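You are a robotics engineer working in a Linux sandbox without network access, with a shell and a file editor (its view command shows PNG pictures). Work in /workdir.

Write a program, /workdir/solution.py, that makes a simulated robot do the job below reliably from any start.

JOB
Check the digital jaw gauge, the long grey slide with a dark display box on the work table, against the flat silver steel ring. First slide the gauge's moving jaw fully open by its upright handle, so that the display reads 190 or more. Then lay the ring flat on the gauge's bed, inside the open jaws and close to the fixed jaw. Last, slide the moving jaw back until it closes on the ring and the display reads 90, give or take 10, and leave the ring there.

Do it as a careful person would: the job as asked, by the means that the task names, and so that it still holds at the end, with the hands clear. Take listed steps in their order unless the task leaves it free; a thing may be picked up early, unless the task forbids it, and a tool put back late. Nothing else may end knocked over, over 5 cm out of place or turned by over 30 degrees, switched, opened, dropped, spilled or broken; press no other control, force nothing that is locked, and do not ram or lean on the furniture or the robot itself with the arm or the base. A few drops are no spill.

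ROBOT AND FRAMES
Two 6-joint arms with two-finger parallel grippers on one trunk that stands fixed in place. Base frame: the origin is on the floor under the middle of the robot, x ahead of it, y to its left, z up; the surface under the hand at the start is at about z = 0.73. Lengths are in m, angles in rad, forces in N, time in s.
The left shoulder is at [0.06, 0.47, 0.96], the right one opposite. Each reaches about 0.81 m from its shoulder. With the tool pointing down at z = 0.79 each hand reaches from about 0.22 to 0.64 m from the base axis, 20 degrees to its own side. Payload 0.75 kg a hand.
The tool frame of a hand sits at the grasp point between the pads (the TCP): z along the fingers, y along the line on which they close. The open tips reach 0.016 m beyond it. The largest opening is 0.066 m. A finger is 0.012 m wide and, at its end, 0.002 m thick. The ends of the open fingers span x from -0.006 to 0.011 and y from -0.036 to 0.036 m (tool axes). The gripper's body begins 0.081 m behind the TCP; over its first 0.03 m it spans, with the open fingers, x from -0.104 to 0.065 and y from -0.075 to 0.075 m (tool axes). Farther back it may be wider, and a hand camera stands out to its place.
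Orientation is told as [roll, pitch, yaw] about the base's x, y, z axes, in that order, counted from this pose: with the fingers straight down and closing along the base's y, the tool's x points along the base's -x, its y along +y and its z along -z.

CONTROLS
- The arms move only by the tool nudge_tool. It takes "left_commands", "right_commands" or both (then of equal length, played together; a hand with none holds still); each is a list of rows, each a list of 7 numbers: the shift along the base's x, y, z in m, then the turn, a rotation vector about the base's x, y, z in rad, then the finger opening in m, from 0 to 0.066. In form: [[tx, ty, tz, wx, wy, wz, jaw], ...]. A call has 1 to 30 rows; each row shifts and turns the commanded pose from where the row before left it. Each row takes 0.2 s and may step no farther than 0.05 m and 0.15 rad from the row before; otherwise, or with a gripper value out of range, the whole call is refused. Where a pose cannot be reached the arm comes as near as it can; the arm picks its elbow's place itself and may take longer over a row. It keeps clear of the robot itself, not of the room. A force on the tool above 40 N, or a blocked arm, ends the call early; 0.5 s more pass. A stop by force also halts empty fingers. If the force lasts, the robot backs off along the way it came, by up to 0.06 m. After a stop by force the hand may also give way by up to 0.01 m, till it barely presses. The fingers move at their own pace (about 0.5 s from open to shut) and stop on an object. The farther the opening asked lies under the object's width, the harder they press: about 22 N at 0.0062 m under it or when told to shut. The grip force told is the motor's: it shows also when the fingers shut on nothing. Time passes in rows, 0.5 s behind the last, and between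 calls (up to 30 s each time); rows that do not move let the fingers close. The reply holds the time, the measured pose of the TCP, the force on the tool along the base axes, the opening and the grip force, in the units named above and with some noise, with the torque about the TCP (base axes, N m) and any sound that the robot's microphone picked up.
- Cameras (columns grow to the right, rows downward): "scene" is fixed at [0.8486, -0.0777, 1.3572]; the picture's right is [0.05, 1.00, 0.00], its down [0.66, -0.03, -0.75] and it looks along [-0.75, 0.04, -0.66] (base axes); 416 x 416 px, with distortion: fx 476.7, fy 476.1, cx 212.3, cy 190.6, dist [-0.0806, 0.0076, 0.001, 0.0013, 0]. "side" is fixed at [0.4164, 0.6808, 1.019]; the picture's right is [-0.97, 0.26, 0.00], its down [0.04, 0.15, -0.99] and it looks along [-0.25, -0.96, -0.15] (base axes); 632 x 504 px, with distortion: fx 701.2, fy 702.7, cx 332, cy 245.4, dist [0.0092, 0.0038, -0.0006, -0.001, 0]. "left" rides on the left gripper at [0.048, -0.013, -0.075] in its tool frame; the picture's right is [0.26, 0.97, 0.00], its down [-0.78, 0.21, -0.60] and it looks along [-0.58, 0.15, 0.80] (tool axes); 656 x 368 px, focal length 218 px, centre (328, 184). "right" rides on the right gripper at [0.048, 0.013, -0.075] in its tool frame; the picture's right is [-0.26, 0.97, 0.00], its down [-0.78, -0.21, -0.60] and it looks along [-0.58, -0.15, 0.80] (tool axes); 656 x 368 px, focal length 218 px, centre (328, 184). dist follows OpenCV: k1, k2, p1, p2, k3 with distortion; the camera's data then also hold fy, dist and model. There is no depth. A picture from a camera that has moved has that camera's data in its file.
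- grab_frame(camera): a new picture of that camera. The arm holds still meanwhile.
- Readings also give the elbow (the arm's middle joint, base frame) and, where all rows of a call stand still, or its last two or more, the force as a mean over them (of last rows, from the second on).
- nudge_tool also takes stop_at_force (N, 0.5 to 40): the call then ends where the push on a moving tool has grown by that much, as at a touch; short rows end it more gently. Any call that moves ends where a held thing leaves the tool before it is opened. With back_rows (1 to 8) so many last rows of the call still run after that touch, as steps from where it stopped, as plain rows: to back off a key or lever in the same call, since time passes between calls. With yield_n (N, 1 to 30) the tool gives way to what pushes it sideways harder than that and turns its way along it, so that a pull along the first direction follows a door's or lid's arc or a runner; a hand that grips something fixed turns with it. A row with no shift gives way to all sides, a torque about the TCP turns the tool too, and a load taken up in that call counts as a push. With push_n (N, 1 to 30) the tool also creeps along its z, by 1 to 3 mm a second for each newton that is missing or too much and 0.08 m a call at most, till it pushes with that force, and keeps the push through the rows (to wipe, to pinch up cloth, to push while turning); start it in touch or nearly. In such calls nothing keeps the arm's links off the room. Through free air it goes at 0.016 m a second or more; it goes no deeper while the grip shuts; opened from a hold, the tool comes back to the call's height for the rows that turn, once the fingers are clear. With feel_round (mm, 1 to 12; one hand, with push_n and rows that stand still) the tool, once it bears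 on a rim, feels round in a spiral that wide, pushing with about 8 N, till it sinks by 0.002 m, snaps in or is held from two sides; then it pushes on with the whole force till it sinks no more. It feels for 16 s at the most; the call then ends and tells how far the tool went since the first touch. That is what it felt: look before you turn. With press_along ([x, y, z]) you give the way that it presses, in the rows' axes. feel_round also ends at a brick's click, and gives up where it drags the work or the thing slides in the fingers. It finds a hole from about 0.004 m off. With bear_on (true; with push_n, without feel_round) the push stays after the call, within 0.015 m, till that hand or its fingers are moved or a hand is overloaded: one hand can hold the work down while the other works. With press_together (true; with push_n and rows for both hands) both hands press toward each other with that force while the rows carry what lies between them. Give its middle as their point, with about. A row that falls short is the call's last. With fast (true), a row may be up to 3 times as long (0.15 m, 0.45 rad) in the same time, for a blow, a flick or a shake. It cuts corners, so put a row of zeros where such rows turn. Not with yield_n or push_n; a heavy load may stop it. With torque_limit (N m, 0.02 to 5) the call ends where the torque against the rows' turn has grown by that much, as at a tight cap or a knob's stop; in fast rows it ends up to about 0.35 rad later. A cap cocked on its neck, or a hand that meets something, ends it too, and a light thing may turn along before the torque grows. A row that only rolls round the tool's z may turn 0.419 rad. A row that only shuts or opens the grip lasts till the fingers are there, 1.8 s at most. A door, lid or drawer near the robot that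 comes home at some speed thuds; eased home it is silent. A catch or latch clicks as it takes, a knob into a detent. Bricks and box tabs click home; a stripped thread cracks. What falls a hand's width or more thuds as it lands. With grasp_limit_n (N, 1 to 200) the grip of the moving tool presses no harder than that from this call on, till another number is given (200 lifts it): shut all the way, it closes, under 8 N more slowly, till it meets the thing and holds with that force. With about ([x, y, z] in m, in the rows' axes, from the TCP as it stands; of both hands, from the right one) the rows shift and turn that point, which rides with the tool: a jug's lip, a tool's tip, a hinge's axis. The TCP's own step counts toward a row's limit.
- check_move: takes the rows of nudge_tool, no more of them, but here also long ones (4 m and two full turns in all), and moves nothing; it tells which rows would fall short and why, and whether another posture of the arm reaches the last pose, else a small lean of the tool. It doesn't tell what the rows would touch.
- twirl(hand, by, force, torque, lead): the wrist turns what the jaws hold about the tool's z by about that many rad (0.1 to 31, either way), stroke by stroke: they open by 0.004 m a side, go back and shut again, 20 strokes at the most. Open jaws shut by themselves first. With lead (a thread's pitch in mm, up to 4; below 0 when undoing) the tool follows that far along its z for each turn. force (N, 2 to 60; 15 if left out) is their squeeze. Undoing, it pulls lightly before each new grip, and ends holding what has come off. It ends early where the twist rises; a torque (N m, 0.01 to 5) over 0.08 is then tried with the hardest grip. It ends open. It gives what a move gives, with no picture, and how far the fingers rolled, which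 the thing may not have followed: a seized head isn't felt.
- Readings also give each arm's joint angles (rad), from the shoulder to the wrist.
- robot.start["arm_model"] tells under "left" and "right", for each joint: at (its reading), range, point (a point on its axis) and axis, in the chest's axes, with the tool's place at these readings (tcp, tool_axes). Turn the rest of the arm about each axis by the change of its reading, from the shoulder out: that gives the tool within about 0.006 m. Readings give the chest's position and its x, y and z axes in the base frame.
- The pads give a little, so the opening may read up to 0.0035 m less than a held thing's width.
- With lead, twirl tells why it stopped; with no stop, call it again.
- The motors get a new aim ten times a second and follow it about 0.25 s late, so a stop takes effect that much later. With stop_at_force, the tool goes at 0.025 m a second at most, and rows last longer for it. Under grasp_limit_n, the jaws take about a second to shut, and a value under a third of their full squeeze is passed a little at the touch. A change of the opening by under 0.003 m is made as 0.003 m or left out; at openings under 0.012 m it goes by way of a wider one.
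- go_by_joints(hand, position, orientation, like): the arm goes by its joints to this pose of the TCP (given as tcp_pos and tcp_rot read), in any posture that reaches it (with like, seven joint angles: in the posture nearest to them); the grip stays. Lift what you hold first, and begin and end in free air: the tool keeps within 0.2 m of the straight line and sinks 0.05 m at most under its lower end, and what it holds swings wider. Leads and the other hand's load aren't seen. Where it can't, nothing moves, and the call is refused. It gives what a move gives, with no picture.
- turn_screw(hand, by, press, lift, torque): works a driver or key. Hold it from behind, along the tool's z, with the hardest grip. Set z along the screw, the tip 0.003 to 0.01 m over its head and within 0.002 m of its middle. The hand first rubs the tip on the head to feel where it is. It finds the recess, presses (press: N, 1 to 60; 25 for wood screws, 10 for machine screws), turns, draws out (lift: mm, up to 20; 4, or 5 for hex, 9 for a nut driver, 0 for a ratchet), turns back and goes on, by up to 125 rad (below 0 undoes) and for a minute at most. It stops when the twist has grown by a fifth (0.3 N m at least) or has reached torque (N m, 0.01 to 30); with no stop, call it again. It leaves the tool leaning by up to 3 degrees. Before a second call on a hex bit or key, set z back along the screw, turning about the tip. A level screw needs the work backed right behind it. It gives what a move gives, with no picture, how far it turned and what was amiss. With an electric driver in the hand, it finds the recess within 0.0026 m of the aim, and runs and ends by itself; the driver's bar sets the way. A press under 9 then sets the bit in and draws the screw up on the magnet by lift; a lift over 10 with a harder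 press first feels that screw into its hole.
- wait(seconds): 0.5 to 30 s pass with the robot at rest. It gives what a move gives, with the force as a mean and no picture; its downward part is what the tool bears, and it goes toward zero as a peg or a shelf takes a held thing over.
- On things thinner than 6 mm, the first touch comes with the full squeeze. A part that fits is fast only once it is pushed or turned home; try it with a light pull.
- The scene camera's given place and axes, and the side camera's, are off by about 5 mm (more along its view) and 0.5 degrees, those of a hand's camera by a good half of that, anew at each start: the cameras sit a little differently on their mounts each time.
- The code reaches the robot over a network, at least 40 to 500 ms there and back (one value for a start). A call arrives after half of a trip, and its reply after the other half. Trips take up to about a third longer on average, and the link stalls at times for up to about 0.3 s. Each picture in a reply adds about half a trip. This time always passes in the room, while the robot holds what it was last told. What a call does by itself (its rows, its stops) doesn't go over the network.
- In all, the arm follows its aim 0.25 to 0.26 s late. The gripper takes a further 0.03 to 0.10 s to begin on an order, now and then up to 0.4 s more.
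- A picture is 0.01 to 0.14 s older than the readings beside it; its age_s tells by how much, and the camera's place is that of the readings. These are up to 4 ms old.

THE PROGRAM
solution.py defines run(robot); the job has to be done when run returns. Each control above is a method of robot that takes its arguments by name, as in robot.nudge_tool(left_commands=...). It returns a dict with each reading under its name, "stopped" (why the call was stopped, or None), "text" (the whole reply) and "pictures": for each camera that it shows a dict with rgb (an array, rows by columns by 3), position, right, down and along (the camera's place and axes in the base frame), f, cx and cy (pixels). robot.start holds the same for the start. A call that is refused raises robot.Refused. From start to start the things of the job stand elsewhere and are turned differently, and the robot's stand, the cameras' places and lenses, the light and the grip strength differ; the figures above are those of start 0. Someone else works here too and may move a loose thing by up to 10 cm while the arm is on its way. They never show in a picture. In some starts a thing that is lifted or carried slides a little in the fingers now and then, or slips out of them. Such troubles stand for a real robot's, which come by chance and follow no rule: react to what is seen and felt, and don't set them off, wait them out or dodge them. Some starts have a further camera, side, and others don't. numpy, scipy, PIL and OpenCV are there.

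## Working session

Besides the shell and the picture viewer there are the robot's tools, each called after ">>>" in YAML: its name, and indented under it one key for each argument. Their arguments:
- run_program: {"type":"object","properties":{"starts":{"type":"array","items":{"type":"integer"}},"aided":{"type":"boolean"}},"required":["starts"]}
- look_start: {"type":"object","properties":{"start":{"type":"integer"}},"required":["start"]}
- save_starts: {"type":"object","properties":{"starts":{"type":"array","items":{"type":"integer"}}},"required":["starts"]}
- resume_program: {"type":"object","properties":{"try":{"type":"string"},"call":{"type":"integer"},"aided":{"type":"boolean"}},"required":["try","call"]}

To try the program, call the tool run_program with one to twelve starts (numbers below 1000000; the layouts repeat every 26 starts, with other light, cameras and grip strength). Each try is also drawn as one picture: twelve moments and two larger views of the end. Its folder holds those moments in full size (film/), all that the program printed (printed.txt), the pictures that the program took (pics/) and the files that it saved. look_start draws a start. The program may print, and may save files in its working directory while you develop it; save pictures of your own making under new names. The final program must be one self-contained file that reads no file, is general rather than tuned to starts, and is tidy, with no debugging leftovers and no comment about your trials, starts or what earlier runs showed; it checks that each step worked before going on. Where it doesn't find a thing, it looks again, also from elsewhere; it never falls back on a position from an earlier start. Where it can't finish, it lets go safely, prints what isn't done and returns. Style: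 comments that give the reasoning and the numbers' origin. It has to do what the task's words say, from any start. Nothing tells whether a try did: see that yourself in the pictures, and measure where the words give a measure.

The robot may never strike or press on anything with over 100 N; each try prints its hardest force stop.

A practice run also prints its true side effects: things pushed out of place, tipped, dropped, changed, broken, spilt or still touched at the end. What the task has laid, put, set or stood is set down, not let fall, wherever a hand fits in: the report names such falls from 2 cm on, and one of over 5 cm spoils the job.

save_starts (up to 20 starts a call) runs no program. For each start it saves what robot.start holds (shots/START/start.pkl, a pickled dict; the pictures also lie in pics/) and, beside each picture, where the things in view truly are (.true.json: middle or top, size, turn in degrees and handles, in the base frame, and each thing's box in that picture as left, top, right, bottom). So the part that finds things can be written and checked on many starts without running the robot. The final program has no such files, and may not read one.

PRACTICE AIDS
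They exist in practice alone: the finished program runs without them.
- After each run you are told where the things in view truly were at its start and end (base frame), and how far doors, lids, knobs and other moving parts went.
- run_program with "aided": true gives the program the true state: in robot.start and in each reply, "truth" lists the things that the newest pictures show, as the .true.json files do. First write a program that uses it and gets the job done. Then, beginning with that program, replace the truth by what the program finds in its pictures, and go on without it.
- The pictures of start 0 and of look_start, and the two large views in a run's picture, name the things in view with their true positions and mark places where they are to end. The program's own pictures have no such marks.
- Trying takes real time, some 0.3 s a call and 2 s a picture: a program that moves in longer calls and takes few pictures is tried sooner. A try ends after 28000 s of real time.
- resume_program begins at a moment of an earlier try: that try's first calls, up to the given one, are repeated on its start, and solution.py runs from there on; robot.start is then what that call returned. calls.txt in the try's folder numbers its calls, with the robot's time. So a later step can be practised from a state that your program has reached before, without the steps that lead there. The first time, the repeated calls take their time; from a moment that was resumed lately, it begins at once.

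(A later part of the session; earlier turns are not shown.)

View /workdir/dev/a.png

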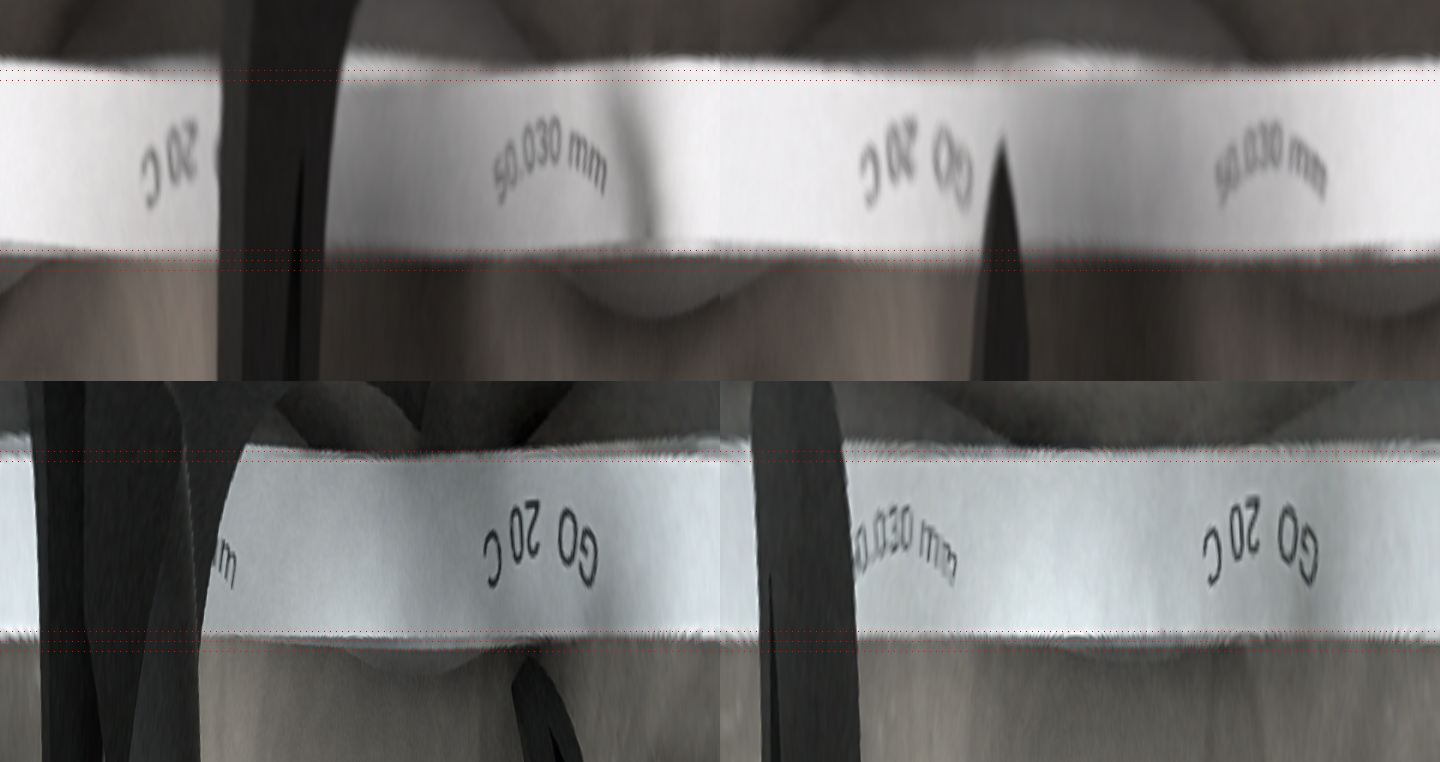

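```bash
cd /workdir && ls dev && cat dev/p1_vision.py
```

```text
a.png
b.png
build.py
clean.py
common.py
fing.pkl
fing.py
fing0.py
geo.py
lib0.py
ov0.png
ov1.png
ov2.png
ov2.py
overview.py
p1_vision.py
p2_arm.py
p3_plan.py
p4_job.py
sheet.py
shim.py
sol.py
t1.py
t10.py
t11.py
t2.py
t3.py
t4.py
t5.py
t6.py
t7.py
t8.py
t9.py
v1.py
"""Check the jaw gauge against the ring: open the jaw, lay the ring on the bed, close the jaw.

The arms are soft and their readings are degrees off, so nothing is done blind: the outlines of
the gauge and the ring are fitted to the pictures, and that tells where each hand truly is.
Lengths are in m and angles in rad.
"""
from collections import namedtuple

import cv2
import numpy as np
from scipy.ndimage import maximum_filter
from scipy.spatial.transform import Rotation

UP = np.array([0.0, 0.0, 1.0])
TABLE = 0.73  # height of the work table, from the task

# The gauge, measured in pictures. Its frame: origin on the bed at the middle of the fixed jaw's
# face, u the way the jaw opens, v towards the display box, z up. Boxes are (u0, u1, v0, v1, z0, z1).
BED_HEIGHT = 0.022
BED = (-0.023, 0.2745, -0.055, 0.0545, -BED_HEIGHT, 0.0)
FIXED_JAW = (-0.0238, 0.0, -0.0395, 0.0395, 0.0, 0.0475)
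MOVING_JAW = (0.0008, 0.0248, -0.0395, 0.0395, 0.0, 0.0475)  # with the jaws shut
DISPLAY_BOX = (-0.0238, 0.1045, 0.056, 0.0995, -BED_HEIGHT, 0.063)
DISPLAY = (0.0154, 0.0856, 0.064, 0.092, 0.0644, 0.0644)
RULER = (-0.0095, 0.2107, -0.055, -0.041, 0.0, 0.0)
KNOB_U, KNOB_RADIUS, KNOB_Z, STEM_RADIUS = 0.0174, 0.0133, (0.069, 0.083), 0.0058
FULL_GAP = 0.2  # the slide's travel; the display shows the gap in mm

# The ring: 90 mm across with a 50 mm bore. Its edges are chamfered, so its top face is narrower.
RING_OUTER, RING_INNER, RING_HEIGHT, CHAMFER = 0.045, 0.025, 0.018, 0.0007
RING_WEIGHT = 6.1  # N, for that volume of steel

# A finger in the tool frame, y counted outwards from half the opening: the corners of its
# outline as the hand's camera sees it, and two convex bodies that cover the whole of it.
FINGER_OUTLINE = np.array([[0.0158, 0.017, -0.02], [0.0084, 0.0005, 0.0163],
                           [-0.0015, 0.0003, 0.016], [-0.0201, 0.0053, -0.035]])
FINGER_BODIES = (
    np.vstack([FINGER_OUTLINE[1:3], [[0.019, 0.024, -0.036], [0.02, 0.003, -0.04],
                                     [-0.03, 0.008, -0.062], [-0.03, 0.025, -0.062]]]),
    np.array([[x, y, z] for y in (0.003, 0.026) for x, z in (
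        (0.018, -0.036), (0.029, -0.047), (0.028, -0.058), (0.018, -0.075),
        (-0.025, -0.065), (-0.025, -0.09))]))


# ---------------------------------------------------------------------------------- geometry

def unit(v):
    return v / np.maximum(np.linalg.norm(v, axis=-1, keepdims=True), 1e-12)


def turn(vector):
    return Rotation.from_rotvec(vector).as_matrix()


def turn_vector(matrix):
    return Rotation.from_matrix(matrix).as_rotvec()


def tipped(normal):
    """The least turn that takes the vertical to this normal."""
    return turn(unit(np.cross(UP, normal)) * np.arccos(np.clip(normal[2], -1, 1)))


class Pose(namedtuple("Pose", "p R")):
    """A place and three axes (the columns of R)."""

    def out(self, points):
        return np.asarray(points) @ self.R.T + self.p

    def into(self, points):
        return (np.asarray(points) - self.p) @ self.R

    def times(self, other):
        return Pose(self.out(other.p), self.R @ other.R)

    def inverse(self):
        return Pose(-self.p @ self.R, self.R.T)

    def shifted(self, by):
        return Pose(self.p + by, self.R)

    def apart(self, other):
        """Distance and angle to another pose."""
        return np.linalg.norm(self.p - other.p), np.linalg.norm(turn_vector(self.R.T @ other.R))


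# ---------------------------------------------------------------------------------- outlines
# An outline is an array with a row for each point on an edge: place (3), direction (3), tone
# (+1 if the edge is brighter on its left, -1 if darker, 0 if unknown, as on bare metal) and
# whether it slides with the moving jaw.

Solid = namedtuple("Solid", "foot z0 z1 tone slides")  # an upright prism on a convex foot


def block(box, tone, u=0.0, slides=0):
    u0, u1, v0, v1, z0, z1 = box
    return Solid(np.array([[u0, v0], [u1, v0], [u1, v1], [u0, v1]]) + [u, 0], z0, z1, tone, slides)


def circle(radius, count):
    angles = (np.arange(count) + 0.5) * 2 * np.pi / count
    return radius * np.c_[np.cos(angles), np.sin(angles), np.zeros(count)]


def gauge_solids(gap):
    """The gauge's parts; with no gap given, only those that stand still."""
    solids = [block(BED, 0), block(FIXED_JAW, 0), block(DISPLAY_BOX, -1)]
    if gap is not None:
        middle = [gap + KNOB_U, 0]
        solids += [block(MOVING_JAW, 0, gap, 1),
                   Solid(circle(1.02 * KNOB_RADIUS, 16)[:, :2] + middle, *KNOB_Z, -1, 1),
                   Solid(circle(1.08 * STEM_RADIUS, 8)[:, :2] + middle, MOVING_JAW[5], KNOB_Z[0], -1, 1)]
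    return solids


def faces(solid):
    """Outward normals and offsets of the sides, the top and the bottom."""
    way = unit(np.roll(solid.foot, -1, 0) - solid.foot)
    sides = np.c_[way[:, 1], -way[:, 0], np.zeros(len(way))]
    return np.vstack([sides, UP, -UP]), np.r_[(sides[:, :2] * solid.foot).sum(1), solid.z1, -solid.z0]


def hidden(points, eye, solids):
    """Which points lie behind the solids. These are taken 1 mm smaller, to spare their own edges."""
    behind = np.zeros(len(points), bool)
    for solid in solids:
        normals, offsets = faces(solid)
        a, b = points @ normals.T - offsets + 0.001, normals @ eye - offsets + 0.001
        with np.errstate(all="ignore"):
            t = a / (a - b)
        enter = np.where(a > 0, np.where(b < a, t, np.inf), 0).max(1)
        behind |= enter < np.where((a <= 0) & (b > 0), t, 1).min(1)
    return behind


def edge(a, b, tone, slides=0, step=0.004):
    count = max(1, round(np.linalg.norm(b - a) / step))
    along = (np.arange(count)[:, None] + 0.5) / count
    return np.hstack([a + along * (b - a), np.tile(np.r_[unit(b - a), tone, slides], (count, 1))])


def top_edges(solid, step=0.004):
    corners = np.c_[solid.foot, np.full(len(solid.foot), solid.z1)]
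    return [edge(a, b, solid.tone, solid.slides, step) for a, b in zip(corners, np.roll(corners, -1, 0))]


def solid_edges(solid, eye):
    """A solid's silhouette; on metal also the edges between faces, which shine differently."""
    normals, offsets = faces(solid)
    front, n = normals @ eye > offsets, len(solid.foot)
    low, high = (np.c_[solid.foot, np.full(n, z)] for z in (solid.z0, solid.z1))
    edges = []
    for i in range(n):
        j = (i + 1) % n
        for a, b, left, right in ((high[i], high[j], n, i), (low[i], low[j], i, n + 1), (low[j], high[j], i, j)):
            if front[left] != front[right] or (front[left] and solid.tone == 0):
                edges.append(edge(a, b, solid.tone if front[left] else -solid.tone, solid.slides))
    return edges


def placed(outline, pose):
    return np.hstack([pose.out(outline[:, :3]), outline[:, 3:6] @ pose.R.T, outline[:, 6:]])


def gauge_outline(gauge, gap, eye):
    """The edges of the gauge that can be seen from eye."""
    eye, solids = gauge.into(eye), gauge_solids(gap)
    outline = np.vstack([e for s in solids for e in solid_edges(s, eye)]
                        + top_edges(block(DISPLAY, 1)) + top_edges(block(RULER, 1)))
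    return placed(outline[~hidden(outline[:, :3], eye, solids)], gauge)


def round_edge(radius, z, tone, count):
    points = circle(radius, count)
    return np.hstack([points + z * UP, unit(np.cross(UP, points)), np.tile([tone, 0], (count, 1))])


def ring_outline(ring, eye, tone):
    """The ring's edges seen from eye; its frame lies in the middle of its top face.

    Against the table the top is the brighter (tone 1); against the bed it may be either (0).
    """
    eye = ring.into(eye)
    outer, inner = round_edge(RING_OUTER, -RING_HEIGHT, 0, 32), round_edge(RING_INNER, -RING_HEIGHT, 0, 20)
    # The lower edges show where the outer wall faces the eye, and through the bore.
    facing = (unit(outer[:, :2]) * (eye - outer[:, :3])[:, :2]).sum(1) > 0.15 * eye[2]
    at_top = inner[:, :3] + (eye - inner[:, :3]) * RING_HEIGHT / (eye[2] + RING_HEIGHT)
    through = np.linalg.norm(at_top[:, :2], axis=1) < RING_INNER - 0.003
    return placed(np.vstack([round_edge(RING_OUTER - CHAMFER, 0, tone, 72),
                             round_edge(RING_INNER + CHAMFER, 0, -tone, 56), outer[facing], inner[through]]), ring)


def ring_solid(ring):
    return Solid((circle(RING_OUTER + 0.004, 16) + ring.p)[:, :2], ring.p[2] - RING_HEIGHT, ring.p[2], 0, 0)


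def finger_points(points, opening, side):
    return (points + [0, opening / 2, 0]) * [1, side, 1]


def finger_outline(opening):
    edges = []
    for side in (1, -1):
        corners = finger_points(FINGER_OUTLINE, opening, side)
        edges += [edge(a, b, -side, step=0.002) for a, b in zip(corners, corners[1:])]
    return np.vstack(edges)


# ---------------------------------------------------------------------------------- pictures

def camera_pose(picture):
    axes = np.array([picture[k] for k in ("right", "down", "along")], float).T
    return Pose(np.array(picture["position"], float), Rotation.from_matrix(axes).as_matrix())


def slopes_of(tone, blur):
    """The tone's gradient, scaled so that on an edge it equals the edge's contrast."""
    down, right = np.gradient(cv2.GaussianBlur(tone, (0, 0), blur))
    return np.stack([right, down], -1) * np.float32(2.5 * np.hypot(blur, 0.8))


def edginess(slope, normal, tone):
    """1 on a clear edge of this direction and tone, about 0 on plain or random ground.

    A contrast of 7 % counts half: more than grain, less than metal against metal.
    """
    across = slope[..., 0] * normal[..., 0] + slope[..., 1] * normal[..., 1]
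    total = slope[..., 0] ** 2 + slope[..., 1] ** 2
    score = (2 * across ** 2 - total) / (total + 0.07 ** 2)
    return np.where(across * tone < 0, -0.5 * np.abs(score), score)


class View:
    """A picture, the pose of its camera, and a mask of the pixels that nothing known covers."""

    def __init__(self, picture, pose):
        self.rgb, self.pose, self.dist = picture["rgb"], pose, picture.get("dist")
        self.focal = np.array([picture["f"], picture.get("fy", picture["f"])])
        self.centre = np.array([picture["cx"], picture["cy"]]) - 0.5
        # Logarithms make contrast independent of the light; blue against red lifts steel off wood.
        log = np.log(self.rgb.astype(np.float32) + 20)
        self.tone = log.mean(2) + 0.8 * (log[..., 2] - log[..., 0])
        self.slopes = {blur: slopes_of(self.tone, blur) for blur in (0.9, 1.5, 2.5)}
        self.clear = np.zeros(self.tone.shape, np.uint8)
        self.clear[3:-3, 3:-3] = 1

    def project(self, points):
        q = self.pose.into(points)
        xy = q[..., :2] / np.maximum(q[..., 2:], 1e-3)
        if self.dist is not None:
            k1, k2, p1, p2, k3 = self.dist
            x, y = xy[..., 0], xy[..., 1]
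            r = np.minimum(x * x + y * y, 1.0)
            radial = 1 + r * (k1 + r * (k2 + r * k3))
            xy = np.stack([x * radial + 2 * p1 * x * y + p2 * (r + 2 * x * x),
                           y * radial + 2 * p2 * x * y + p1 * (r + 2 * y * y)], -1)
        return np.where(q[..., 2:] > 0.005, np.clip(xy * self.focal + self.centre, -9e3, 9e3), -1e4)

    def index(self, pixels):
        height, width = self.clear.shape
        return (np.clip(pixels[..., 1] + 0.5, 0, height - 1).astype(int),
                np.clip(pixels[..., 0] + 0.5, 0, width - 1).astype(int))

    def shows(self, points):
        return self.clear[self.index(self.project(points))] > 0

    def normals(self, points, ways):
        along = unit(self.project(points + 1e-4 * ways) - self.project(points))
        return np.stack([along[..., 1], -along[..., 0]], -1)

    def cover(self, points):
        """Leaves out the pixels of a convex body, and 5 more round it."""
        pixels = self.project(points)
        pixels = pixels[pixels[:, 0] > -1e4]
        if len(pixels) > 2:
            hull = cv2.convexHull(pixels.round().astype(np.int32))
            cv2.fillConvexPoly(self.clear, hull, 0)
            cv2.polylines(self.clear, [hull], True, 0, 10)

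    def sample(self, image, pixels):
        pixels = pixels.astype(np.float32)
        return cv2.remap(image, pixels[..., 0], pixels[..., 1], cv2.INTER_LINEAR, borderMode=cv2.BORDER_REPLICATE)

    def match(self, points, ways, tones, reach):
        """For each point: pixel, normal, distance to the best edge across it, and that edge's worth."""
        pixels, normals = self.project(points), self.normals(points, ways)
        offsets = np.arange(-reach, reach + 0.1, 0.5)
        at = pixels[:, None] + offsets[:, None] * normals[:, None]
        slope, tones = self.sample(self.slopes[0.9], at), tones[:, None]
        across = (slope * normals[:, None]).sum(-1)
        strength = np.where(tones == 0, np.abs(across), across * tones)
        worth = np.clip(edginess(slope, normals[:, None], tones), 0, 1) * self.clear[self.index(at)]
        worth[:, 1:-1] *= (strength[:, 1:-1] >= strength[:, :-2]) & (strength[:, 1:-1] > strength[:, 2:])
        worth[:, [0, -1]] = 0
        merit = worth * np.sqrt(np.clip(strength, 0, 0.6)) * np.exp(-(offsets / reach) ** 2)
        i, k = np.arange(len(points)), np.clip(merit.argmax(1), 1, len(offsets) - 2)
        a, b, c = strength[i, k - 1], strength[i, k], strength[i, k + 1]
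        between = np.clip(0.5 * (c - a) / np.maximum(2 * b - a - c, 1e-6), -0.5, 0.5)
        return pixels, normals, offsets[k] + 0.5 * between, worth[i, k]


# motion: how the outline had to be moved; slide: how far its sliding part had to go besides;
# hits: for each point in view, how well it lies on an edge (0 to 1); doubt: what stays uncertain.
Fit = namedtuple("Fit", "motion slide hits doubt")


def fit(view, outline, pivot, doubt, slide_way=np.zeros(3)):
    """Lays an outline on a picture's edges.

    doubt holds the standard deviations of the shift (3), the turn about pivot (3) and the slide.
    Random trials within it find the right basin; least squares on the edges then finishes.
    """
    doubt = np.maximum(doubt, 1e-6)
    random = np.random.default_rng(0)
    few = outline[::max(1, len(outline) // 150)]
    normals = view.normals(few[:, :3], few[:, 3:6])

    def moved(rows, x):
        points = rows[:, :3] - pivot + x[:, 6, None, None] * rows[:, 7:] * slide_way
        return points @ turn(x[:, 3:6]).transpose(0, 2, 1) + pivot + x[:, None, :3]

    def scores(x, blur):
        at = view.index(view.project(moved(few, x)))
        score = edginess(view.slopes[blur][at], normals, few[:, 6]) * view.clear[at]
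        return score.mean(1) - 0.003 * ((x / doubt) ** 2).sum(1)

    trials = random.normal(size=(3000, 7)) * doubt
    trials = trials[np.argsort(-scores(trials, 2.5))[:40]]
    for share, blur in ((0.3, 2.5), (0.15, 1.5), (0.07, 1.5)):
        near = trials[:, None] + random.normal(size=(len(trials), 30, 7)) * doubt * share
        near[:, 0] = trials
        score = scores(near.reshape(-1, 7), blur).reshape(len(trials), -1)
        order = np.argsort(-score.max(1))[:len(trials) // 2]
        trials = near[order, score[order].argmax(1)]

    best, best_merit = None, -np.inf
    for x in np.vstack([trials, np.zeros(7)]):
        for reach in (7, 5, 4, 3, 2.5, 2.5):  # pixels
            points = moved(outline, x + np.vstack([np.zeros(7), 1e-5 * np.eye(7)]))
            pixels, across, miss, worth = view.match(
                points[0], outline[:, 3:6] @ turn(x[3:6]).T, outline[:, 6], reach)
            rates = ((view.project(points[1:]) - pixels) * across).sum(-1).T / 1e-5
            step = np.zeros(7)
            for _ in range(3):
                # Neighbouring points err together, so each counts as if 2 pixels uncertain.
                weight = worth / (1 + ((miss - rates @ step) / (0.35 * reach)) ** 2) / 2.0 ** 2
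                firmness = rates.T @ (weight[:, None] * rates) + np.diag(doubt ** -2)
                step = np.linalg.solve(firmness, rates.T @ (weight * miss) - x / doubt ** 2)
            x = x + step
        hits = np.where(view.shows(points[0]), worth * np.exp(-((miss - rates @ step) / 1.5) ** 2), np.nan)
        merit = np.nansum(hits - 0.25) - 0.5 * ((x / doubt) ** 2).sum()
        if merit > best_merit:
            motion = Pose(pivot + x[:3] - turn(x[3:6]) @ pivot, turn(x[3:6]))
            best, best_merit = Fit(motion, x[6], hits, np.sqrt(np.diag(np.linalg.inv(firmness)))), merit
    return best


def quality(hits, least):
    """The share of an outline that lies on edges; with fewer than least points in view it falls."""
    return np.nansum(hits) / max(np.isfinite(hits).sum(), least)


def sweep(view, outline, height, yaws, count):
    """Tries a level outline all over the table, in views from above; gives the best poses."""
    cell, pad = 0.003, 110
    xs, ys = np.arange(0.05, 0.85, cell), np.arange(-0.8, 0.8, cell)  # all that the arms can reach
    x, y = np.meshgrid(xs, ys)
    levels, level_of = np.unique(outline[:, 2], return_inverse=True)
    plans = []
    for z in levels:
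        pixels = view.project(np.stack([x, y, np.full(x.shape, height + z)], -1))
        plans.append(slopes_of(view.sample(view.tone, pixels), 1.0) * view.clear[view.index(pixels)][..., None])
    # Points of one straight edge share their map of scores.
    _, firsts, kind_of = np.unique(outline[:, 2:7].round(6), axis=0, return_index=True, return_inverse=True)
    best, best_yaw = np.full(x.shape, -np.inf), np.zeros(x.shape)
    for yaw in yaws:
        rows = placed(outline, Pose(np.zeros(3), turn(yaw * UP)))
        total = np.zeros(x.shape, np.float32)
        for kind, first in enumerate(firsts):
            left = np.cross(UP, rows[first, 3:6]).astype(np.float32)
            score = np.pad(edginess(plans[level_of[first]], left, np.float32(rows[first, 6])), pad)
            for i, j in (rows[kind_of.ravel() == kind, :2] / cell).round().astype(int) + pad:
                total += score[j:j + len(ys), i:i + len(xs)]
        best_yaw[total > best] = yaw
        best = np.maximum(best, total)
    peaks = np.argwhere((best == maximum_filter(best, 15)) & (best > 0))
    peaks = sorted(peaks, key=lambda at: -best[tuple(at)])[:count]
    return [Pose(np.array([xs[i], ys[j], height]), turn(best_yaw[j, i] * UP)) for j, i in peaks]


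def find_gauge(view):
    """The gauge anywhere in a view, as (quality, pose). It stands level on the table."""
    marks = np.vstack([e for box in (BED, DISPLAY) for e in top_edges(block(box, 1), 0.012)]
                      + top_edges(block(DISPLAY_BOX[:5] + DISPLAY[5:], -1), 0.02))
    best = 0.0, None
    for pose in sweep(view, marks, TABLE + BED_HEIGHT, np.radians(np.arange(0, 360, 4)), 4):
        found = fit(view, gauge_outline(pose, None, view.pose.p), pose.out([0.1, 0.03, 0]),
                    np.array([0.006, 0.006, 0.006, 0.015, 0.015, 0.04, 0]))
        if quality(found.hits, 150) > best[0]:
            p, axes = found.motion.times(pose)
            best = quality(found.hits, 150), Pose(np.r_[p[:2], pose.p[2]], turn(np.arctan2(axes[1, 0], axes[0, 0]) * UP))
    return best


def find_gap(view, gauge):
    """The opening of the jaws at which the moving jaw's edges best meet those of the view."""
    def score(gap):
        rows = gauge_outline(gauge, gap, view.pose.p)
        rows = rows[rows[:, 7] > 0]
        at = view.index(view.project(rows[:, :3]))
        on_edges = edginess(view.slopes[1.5][at], view.normals(rows[:, :3], rows[:, 3:6]), rows[:, 6])
        # The dark knob is the surest sign, so its points count threefold.
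        return ((on_edges - 0.2) * view.clear[at] * (1 + 2 * np.abs(rows[:, 6]))).sum()
    return max(np.arange(0, FULL_GAP + 0.001, 0.002), key=score)


def fit_ring(view, ring, gauge, gap, shift, tilt):
    """The ring near a given pose, as (quality, pose); shift and tilt tell how far off that may be."""
    u, v, z = gauge.into(ring.p)
    over_bed = BED[0] < u < BED[1] + RING_OUTER and abs(v) < BED[3] + RING_OUTER and z > 0.005
    outline = ring_outline(ring, view.pose.p, 0 if over_bed else 1)
    behind = hidden(gauge.into(outline[:, :3]), gauge.into(view.pose.p), gauge_solids(gap))
    if behind.mean() > 0.7:
        return 0.0, ring
    found = fit(view, outline[~behind], ring.p, np.r_[shift * np.ones(3), tilt, tilt, 0, 0])
    hits = np.full(len(outline), np.nan)
    hits[~behind] = found.hits
    p, axes = found.motion.times(ring)
    # Other round things match one circle, so the worse of the top's two counts.
    return min(quality(hits[:72], 40), quality(hits[72:128], 28)), Pose(p, tipped(axes[:, 2]))


def find_ring(view, gauge, gap):
    """The ring anywhere on the table or the bed, as (quality, pose)."""
    best = 0.0, None
    for height, tone in ((TABLE, 1), (TABLE + BED_HEIGHT, 0)):
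        marks = np.vstack([round_edge(RING_OUTER - CHAMFER, 0, tone, 24), round_edge(RING_INNER + CHAMFER, 0, -tone, 24)])
        for pose in sweep(view, marks, height + RING_HEIGHT, [0.0], 3):
            best = max(best, fit_ring(view, pose, gauge, gap, 0.004, 0.06), key=lambda found: found[0])
    return best
```

```bash
cd /workdir && cat dev/p2_arm.py
```

```text
# ---------------------------------------------------------------------------------- arms

FULLY_OPEN = 0.066
HAND_DOWN = np.diag([-1.0, 1.0, -1.0])  # the tool's axes at roll, pitch and yaw 0
TCP = np.zeros(3)

# A joint comes to rest short of its aim: by DROOP under the arm's own weight, by FRICTION against
# the way it last turned, and by GIVE for each N m of load. Measured as aim less reading, from the
# shoulder to the wrist; each arm refines the first two as it moves.
DROOP = np.array([0, -4, -18, 0, 8, 0]) / 1000
FRICTION = np.array([3, 22, 11, 5, 7, 4]) / 1000
GIVE = np.array([0, 1 / 180, 1 / 150, 0, 0, 0])


class Setback(Exception):
    """A step did not work out."""


def bearing(v):
    return np.arctan2(v[..., 1], v[..., 0])


def hand_axes(yaw, lean):
    """Tool axes with the fingers leaning out of the vertical, about the line on which they close."""
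    return Rotation.from_euler("yz", np.stack([-lean, yaw], -1)).as_matrix() @ HAND_DOWN


def difference(a, b):
    """The shift and the turn that take pose b to pose a."""
    return np.concatenate([a.p - b.p, turn_vector(a.R @ b.R.swapaxes(-1, -2))], -1)


class Arm:
    """One arm. Its poses are true ones: the readings plus joint offsets found with its camera."""

    def __init__(self, robot, name):
        self.robot, self.name = robot, name
        start, model = robot.start, robot.start["arm_model"][name]
        chest = Pose(np.array(start["chest position"]), turn(turn_vector(np.array(start["chest axes"]).T)))
        self.joints = [j for j, (low, high) in enumerate(model["range"]) if high > low]
        self.at, self.limits, axes, points = (np.array(model[key])[self.joints]
                                              for key in ("at", "range", "axis", "point"))
        self.axes, self.points = unit(axes @ chest.R.T), chest.out(points)
        self.tool = chest.times(Pose(np.array(model["tcp"]), turn(turn_vector(np.array(model["tool_axes"]).T))))
        self.offsets, self.angles_when_seen = np.zeros(6), None
        self.droop, self.friction, self.way = DROOP, FRICTION, np.zeros(6)
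        self.opening, self.load = FULLY_OPEN, 0.0
        self.read(start)
        self.aim = self.forward(self.angles)[0]

        # The camera sits some mm off its given place; the outline of the fingers tells where.
        picture = start["pictures"][name]
        self.given_mount = self.mount = self.aim.inverse().times(camera_pose(picture))
        found = fit(View(picture, self.mount), finger_outline(self.width), self.mount.p,
                    np.array([0.003, 0.003, 0.004, 0.007, 0.007, 0.007, 0]))
        if quality(found.hits, 40) > 0.45:
            self.mount = found.motion.inverse().times(self.mount)

    def forward(self, angles):
        """The tool's pose at these joint angles (one set or rows of them), and its Jacobian."""
        R, t, axes, points = np.broadcast_to(np.eye(3), angles.shape[:-1] + (3, 3)), 0, [], []
        for axis, point, change in zip(self.axes, self.points, (angles - self.at).T):
            axes.append(R @ axis)
            points.append(R @ point + t)
            R = R @ turn(np.multiply.outer(change, axis))
            t = points[-1] - R @ point
        p = R @ self.tool.p + t
        rates = [np.concatenate([np.cross(axis, p - point), axis], -1) for axis, point in zip(axes, points)]
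        return Pose(p, R @ self.tool.R), np.stack(rates, -1)

    def solve(self, pose, angles=None):
        """Joint angles for a pose (or rows of them) by Newton's method, and whether they reach it."""
        if angles is None:
            # Begin at the model's posture, swung round to face the pose and rolled to its yaw.
            swing = bearing(pose.p - self.points[0]) - bearing(self.tool.p - self.points[0])
            roll = bearing(pose.R[..., 1]) - bearing(self.tool.R[:, 1]) - swing
            angles = self.at + self.axes[:, 2] * np.stack([swing, *[0 * swing] * 4, roll], -1)
        for _ in range(25):
            now, rates = self.forward(angles)
            miss = difference(pose, now)
            if np.abs(miss).max() < 1e-6:
                break
            back = rates.swapaxes(-1, -2)
            step = np.linalg.solve(back @ rates + 1e-5 * np.eye(6), back @ miss[..., None])[..., 0]
            angles = angles + step / np.maximum(1, np.abs(step).max(-1, keepdims=True) / 0.3)
        return (angles + np.pi) % (2 * np.pi) - np.pi, np.abs(miss).max(-1) < 1e-4

    def strain(self, poses):
        """What it costs to take these poses: about 1 where it gets awkward, endless out of reach.

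        Near a straight elbow or wrist, joint friction reads as forces that trip the robot's stop.
        """
        angles, reached = self.solve(poses)
        angles = angles - self.offsets
        room = np.minimum(angles - self.limits[:, 0], self.limits[:, 1] - angles).min(-1)
        cost = (np.exp((0.7 - angles[..., 2]) / 0.15) + np.exp((0.45 - angles[..., 4]) / 0.15)
                + np.exp((0.2 - room) / 0.08) + 0.2 * angles[..., 3] ** 2)
        return np.where(reached, cost, np.inf)

    @property
    def pose(self):
        return self.forward(self.angles + self.offsets)[0]

    def read(self, reply):
        axes = Rotation.from_euler("xyz", reply[self.name + "_tcp_rot"]).as_matrix() @ HAND_DOWN
        self.angles = self.solve(Pose(np.array(reply[self.name + "_tcp_pos"]), axes),
                                 np.array(reply[self.name + "_joint angles"])[self.joints])[0]
        self.width = reply[self.name + "_width"]

    def send(self, rows):
        for first in range(0, len(rows), 30):
            commands = [[*map(float, row), self.opening] for row in rows[first:first + 30]]
            reply = self.robot.nudge_tool(**{self.name + "_commands": commands})
            self.read(reply)
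            if reply["stopped"]:
                # After a stop the robot aims at where the hand is.
                self.aim, self.way = self.forward(self.angles)[0], np.zeros(6)
                raise Setback(reply["stopped"])

    def set_opening(self, opening):
        self.opening = opening
        self.send(np.zeros((2, 6)))

    def follow(self, path, learn):
        """Takes the joints through rows of readings, aiming past them by what they will fall short."""
        sag = GIVE * self.load * self.forward(path)[1][:, 2]
        at, way, rows = self.angles, self.way, []
        for angles, extra in zip(path, sag):
            turns = np.abs(angles - at) > 0.001
            at, way = np.where(turns, angles, at), np.where(turns, np.sign(angles - at), way)
            aim = self.forward(angles + self.droop + way * self.friction + extra)[0]
            row, self.aim = difference(aim, self.aim), aim
            parts = 1 + int(max(np.linalg.norm(row[:3]) / 0.048, np.linalg.norm(row[3:]) / 0.145))
            rows += parts * [row / parts]
        reversed_, self.way = way * self.way < 0, way
        self.send(rows + [np.zeros(6)])
        short = path[-1] - self.angles
        dbg("   follow", self.name, len(rows), "way", way.astype(int), "short", mm(short), "fric", mm(self.friction), "droop", mm(self.droop), "err", mm(difference(self.forward(path[-1])[0], self.forward(self.angles)[0])), learn)  # DBG
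        if learn:
            # Where a joint has turned about, half of what it fell short is put down to friction.
            short = np.clip(short, -0.02, 0.02)
            friction = np.clip(self.friction + reversed_ * way * short / 2, 0.5 * FRICTION, 2 * FRICTION)
            self.droop, self.friction = self.droop + short - way * (friction - self.friction), friction

    def go(self, goal, step, within=0.008, about=TCP, touching=False):
        """Takes the tool's point about along a straight line, by step a row, to within so much of goal.

        A hand that is touching something is not corrected, as that would only press harder.
        """
        start, first = self.pose, self.angles + self.offsets
        last, reached = self.solve(goal)
        if not reached:
            raise Setback(f"the {self.name} arm cannot reach")
        # The hand turns the way that the wrist's range allows, which may be the long way round.
        spin = (last - first)[[0, 5]] @ self.axes[[0, 5], 2] * UP
        rest = turn_vector(turn(-spin) @ goal.R @ start.R.T)
        shift = goal.out(about) - start.out(about)
        count = 1 + int(max(np.linalg.norm(shift), np.linalg.norm(spin + rest) / 5) / step)
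        share = np.arange(1, count + 1)[:, None] / count
        axes = turn(share * spin) @ turn(share * rest) @ start.R
        path = self.solve(Pose(start.out(about) + share * shift - axes @ about, axes), first + share * (last - first))[0]
        self.follow(path - self.offsets, not touching)
        for _ in range(0 if touching else 3):
            distance, angle = self.pose.apart(goal)
            if max(distance, angle / 10) < within:
                break
            self.follow(path[-1:] - self.offsets, True)

    def look(self):
        """A new picture from the hand, with the fingers left out."""
        picture = self.robot.grab_frame(camera=self.name)["pictures"][self.name]
        self.angles = self.solve(camera_pose(picture).times(self.given_mount.inverse()), self.angles)[0]
        pose = self.pose
        view = View(picture, pose.times(self.mount))
        for body in FINGER_BODIES:
            for side in (1, -1):
                view.cover(pose.out(finger_points(body, self.width, side)))
        return view

    def doubt(self):
        """How far the pose may be off, as a share of what the task gives: it grows with each move."""
        if self.angles_when_seen is None:
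            return 1.0
        return min(1.0, 0.3 + np.abs(self.angles - self.angles_when_seen).max())

    def correct(self, camera):
        """Takes up where the hand's camera has been seen to be."""
        true = camera.times(self.mount.inverse())
        weights = np.array([1, 1, 1, 0.2, 0.2, 0.2])
        for _ in range(3):
            pose, rates = self.forward(self.angles + self.offsets)
            rates = weights[:, None] * rates
            # Damped, lest a small error in a nearly straight arm be taken for a large offset.
            self.offsets = self.offsets + np.linalg.solve(
                rates.T @ rates + 0.03 ** 2 * np.eye(6), rates.T @ (weights * difference(true, pose)))
        self.angles_when_seen = self.angles
```

```bash
cd /workdir && cat dev/p3_plan.py
```

```text
# ---------------------------------------------------------------------------------- grips

SLAB = (-0.5, 0.177, -1, 1, 0.773, 0.833)  # the plate under the arms, base frame; it overhangs the table
# Other work stands round the gauge, up to 0.135 m tall. Only its own strip of the table is clear.
SURROUNDINGS = ((-1, -0.07, -1, 1, -1, 0.113), (0.36, 1, -1, 1, -1, 0.113), (-1, 1, -1, -0.16, -1, 0.113))
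SAFE_HEIGHT = 0.93  # of the TCP: 0.05 m between the fingertips and all that
PAD = np.array([0.003, 0.0, 0.007])  # tool frame: the middle of the part of the pads that grips the ring
RING_OPENING = 0.045  # leaves 12 mm on each side of the ring's wall
UNWORKABLE = 25.0  # the cost of a grip that sinks some 15 mm into a thing


def hand_points(opening):
    """Points all over the fingers and the front of the gripper's body, at most 0.02 m apart."""
    blade = FINGER_BODIES[0]
    finger = np.vstack([np.unique((blade[:, None] + blade).reshape(-1, 3) / 2, axis=0), FINGER_BODIES[1]])
    x, y = np.meshgrid(np.linspace(-0.104, 0.065, 10), np.linspace(-0.075, 0.075, 9))
    body = np.stack([x.ravel(), y.ravel(), np.full(x.size, -0.081)], -1)
    return np.vstack([finger_points(finger, opening, 1), finger_points(finger, opening, -1), body])


def crowding(poses, opening, gauge, gap, knob):
    """What it costs that the hand comes near things: 3 for a touch, 0.4 for 16 mm of air."""
    def cost(points, box):
        low, high = np.reshape(box, (3, 2)).T
        beyond = np.maximum(low - points, points - high)
        distance = np.linalg.norm(np.maximum(beyond, 0), axis=-1) + np.minimum(beyond.max(-1), 0)
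        return 3 * np.exp(-distance.min(-1) / 0.008)

    points = poses.p[:, None] + hand_points(opening) @ poses.R.swapaxes(-1, -2)
    local = gauge.into(points)
    by_jaw = local - np.multiply.outer(gap, [1, 0, 0])[..., None, :]
    # The fingertips may come down on the bed, so its top is taken 10 mm lower.
    fixed = (BED[:5] + (-0.01,), FIXED_JAW, DISPLAY_BOX) + SURROUNDINGS
    handle = (KNOB_U - KNOB_RADIUS, KNOB_U + KNOB_RADIUS, -KNOB_RADIUS, KNOB_RADIUS, 0, KNOB_Z[1])
    return (cost(points, SLAB) + sum(cost(local, box) for box in fixed) + cost(by_jaw, MOVING_JAW)
            + (cost(by_jaw, handle) if knob else 0))


def backed(pose, by):
    """The pose drawn back along the fingers; what they point at stays in the camera's view."""
    return Pose(pose.p - np.asarray(by)[..., None] * pose.R[..., 2], pose.R)


def aloft(pose):
    """The pose drawn back to the safe height."""
    return backed(pose, np.maximum(0, SAFE_HEIGHT - pose.p[..., 2]) / -pose.R[..., 2, 2])


def knob_grip(gauge, gap, axes):
    knob = gauge.out(np.multiply.outer(gap, [1, 0, 0]) + [KNOB_U, 0, np.mean(KNOB_Z)])
    return Pose(knob - PAD[0] * axes[..., 0], axes)


def ring_grip(ring, axes, side):
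    """One finger in the bore and one outside, with the ring towards side (+1 or -1) of the tool's y.

    The ring is wider than the hand opens. It hangs by the lever that the pads have on its wall,
    so the tips go down to 0.5 mm above its underside.
    """
    p = -side * (RING_OUTER + RING_INNER) / 2 * axes[..., 1] - axes @ PAD
    p[..., 2] = 0.0005 - RING_HEIGHT - (axes[..., 2, :] @ FINGER_OUTLINE[1:3].T).min(-1)
    return Pose(ring.out(p), ring.R @ axes)


def plan_stroke(arms, gauge, gap, goal):
    """The arm and the tool's axes for sliding the jaw, and the gap to which that grip can take it.

    The ends of the slide may lie at the edge of reach, so the fingers lean outwards,
    and where that is not enough, the other hand takes over on the way.
    """
    yaw, lean = (a.ravel() for a in np.meshgrid(np.radians(range(-100, 101, 10)), np.radians(range(0, 51, 5))))
    gaps = np.linspace(gap, goal, 7)
    axes, all_gaps = np.repeat(hand_axes(yaw, lean), len(gaps), 0), np.tile(gaps, len(yaw))
    grips = knob_grip(gauge, all_gaps, axes)
    shared = (crowding(grips, FULLY_OPEN, gauge, all_gaps, False) + (np.repeat(lean, len(gaps)) / 0.7) ** 2
              + 0.3 * (axes[:, :, 0] @ gauge.R[:, 0]) ** 2)  # pads that face along the slide need no friction
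    costs = np.concatenate([shared + arm.strain(grips) + 0.2 * arm.strain(aloft(grips)) for arm in arms])
    costs = costs.reshape(-1, len(gaps))
    up_to = np.maximum.accumulate(costs, 1)
    onwards = np.maximum.accumulate(costs[:, ::-1], 1)[:, ::-1]
    totals = up_to.min(0) + onwards.min(0)  # of two strokes, by the gap at which they meet
    totals[[0, -1]] = np.inf, up_to[:, -1].min()
    end = totals.argmin()
    if totals[end] > UNWORKABLE:
        raise Setback("the handle is out of reach")
    best = up_to[:, end].argmin()
    dbg("stroke", arms[best // len(yaw)].name, "yaw %.0f lean %.0f" % (np.degrees(yaw[best % len(yaw)]), np.degrees(lean[best % len(yaw)])), "to %.3f" % gaps[end], costs[best].round(1), totals.round(1))  # DBG
    return arms[best // len(yaw)], axes[best % len(yaw) * len(gaps)], gaps[end]


Carry = namedtuple("Carry", "cost arm side pick place")  # pick and place: the tool's axes in the ring's frame


def plan_carry(arms, gauge, gap, ring, goal):
    """The best way to take the ring from where it lies to goal.

    It is round, so the hand may turn it on the way; only the lean of the fingers has to stay.
    """
    yaws, leans = np.radians(range(-180, 180, 10)), np.radians(range(-25, 26, 5))
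    axes, plans = hand_axes(*(a.ravel() for a in np.meshgrid(yaws, leans))), []
    turning = 0.05 * np.subtract.outer(yaws, yaws) ** 2
    for side in (1, -1):
        grips = [ring_grip(at, axes, side) for at in (ring, goal)]
        near = [sum(crowding(backed(grip, by), RING_OPENING, gauge, gap, True) for by in (0, 0.03)) for grip in grips]
        for arm in arms:
            pick, place = ((cost + arm.strain(grip) + 0.2 * arm.strain(aloft(grip))).reshape(len(leans), -1)
                           for cost, grip in zip(near, grips))
            costs = pick[:, :, None] + place[:, None] + turning + (leans[:, None, None] / 0.3) ** 2
            i, a, b = np.unravel_index(costs.argmin(), costs.shape)
            plans.append(Carry(costs[i, a, b], arm, side, hand_axes(yaws[a], leans[i]), hand_axes(yaws[b], leans[i])))
            dbg("carry", arm.name, side, "lean %.0f yaw %.0f -> %.0f" % tuple(np.degrees([leans[i], yaws[a], yaws[b]])), "cost %.1f = %.1f + %.1f" % (costs[i, a, b], pick[i, a], place[i, b]), "near %.1f %.1f" % (near[0][i * len(yaws) + a], near[1][i * len(yaws) + b]))  # DBG
    return min(plans, key=lambda plan: plan.cost)
```

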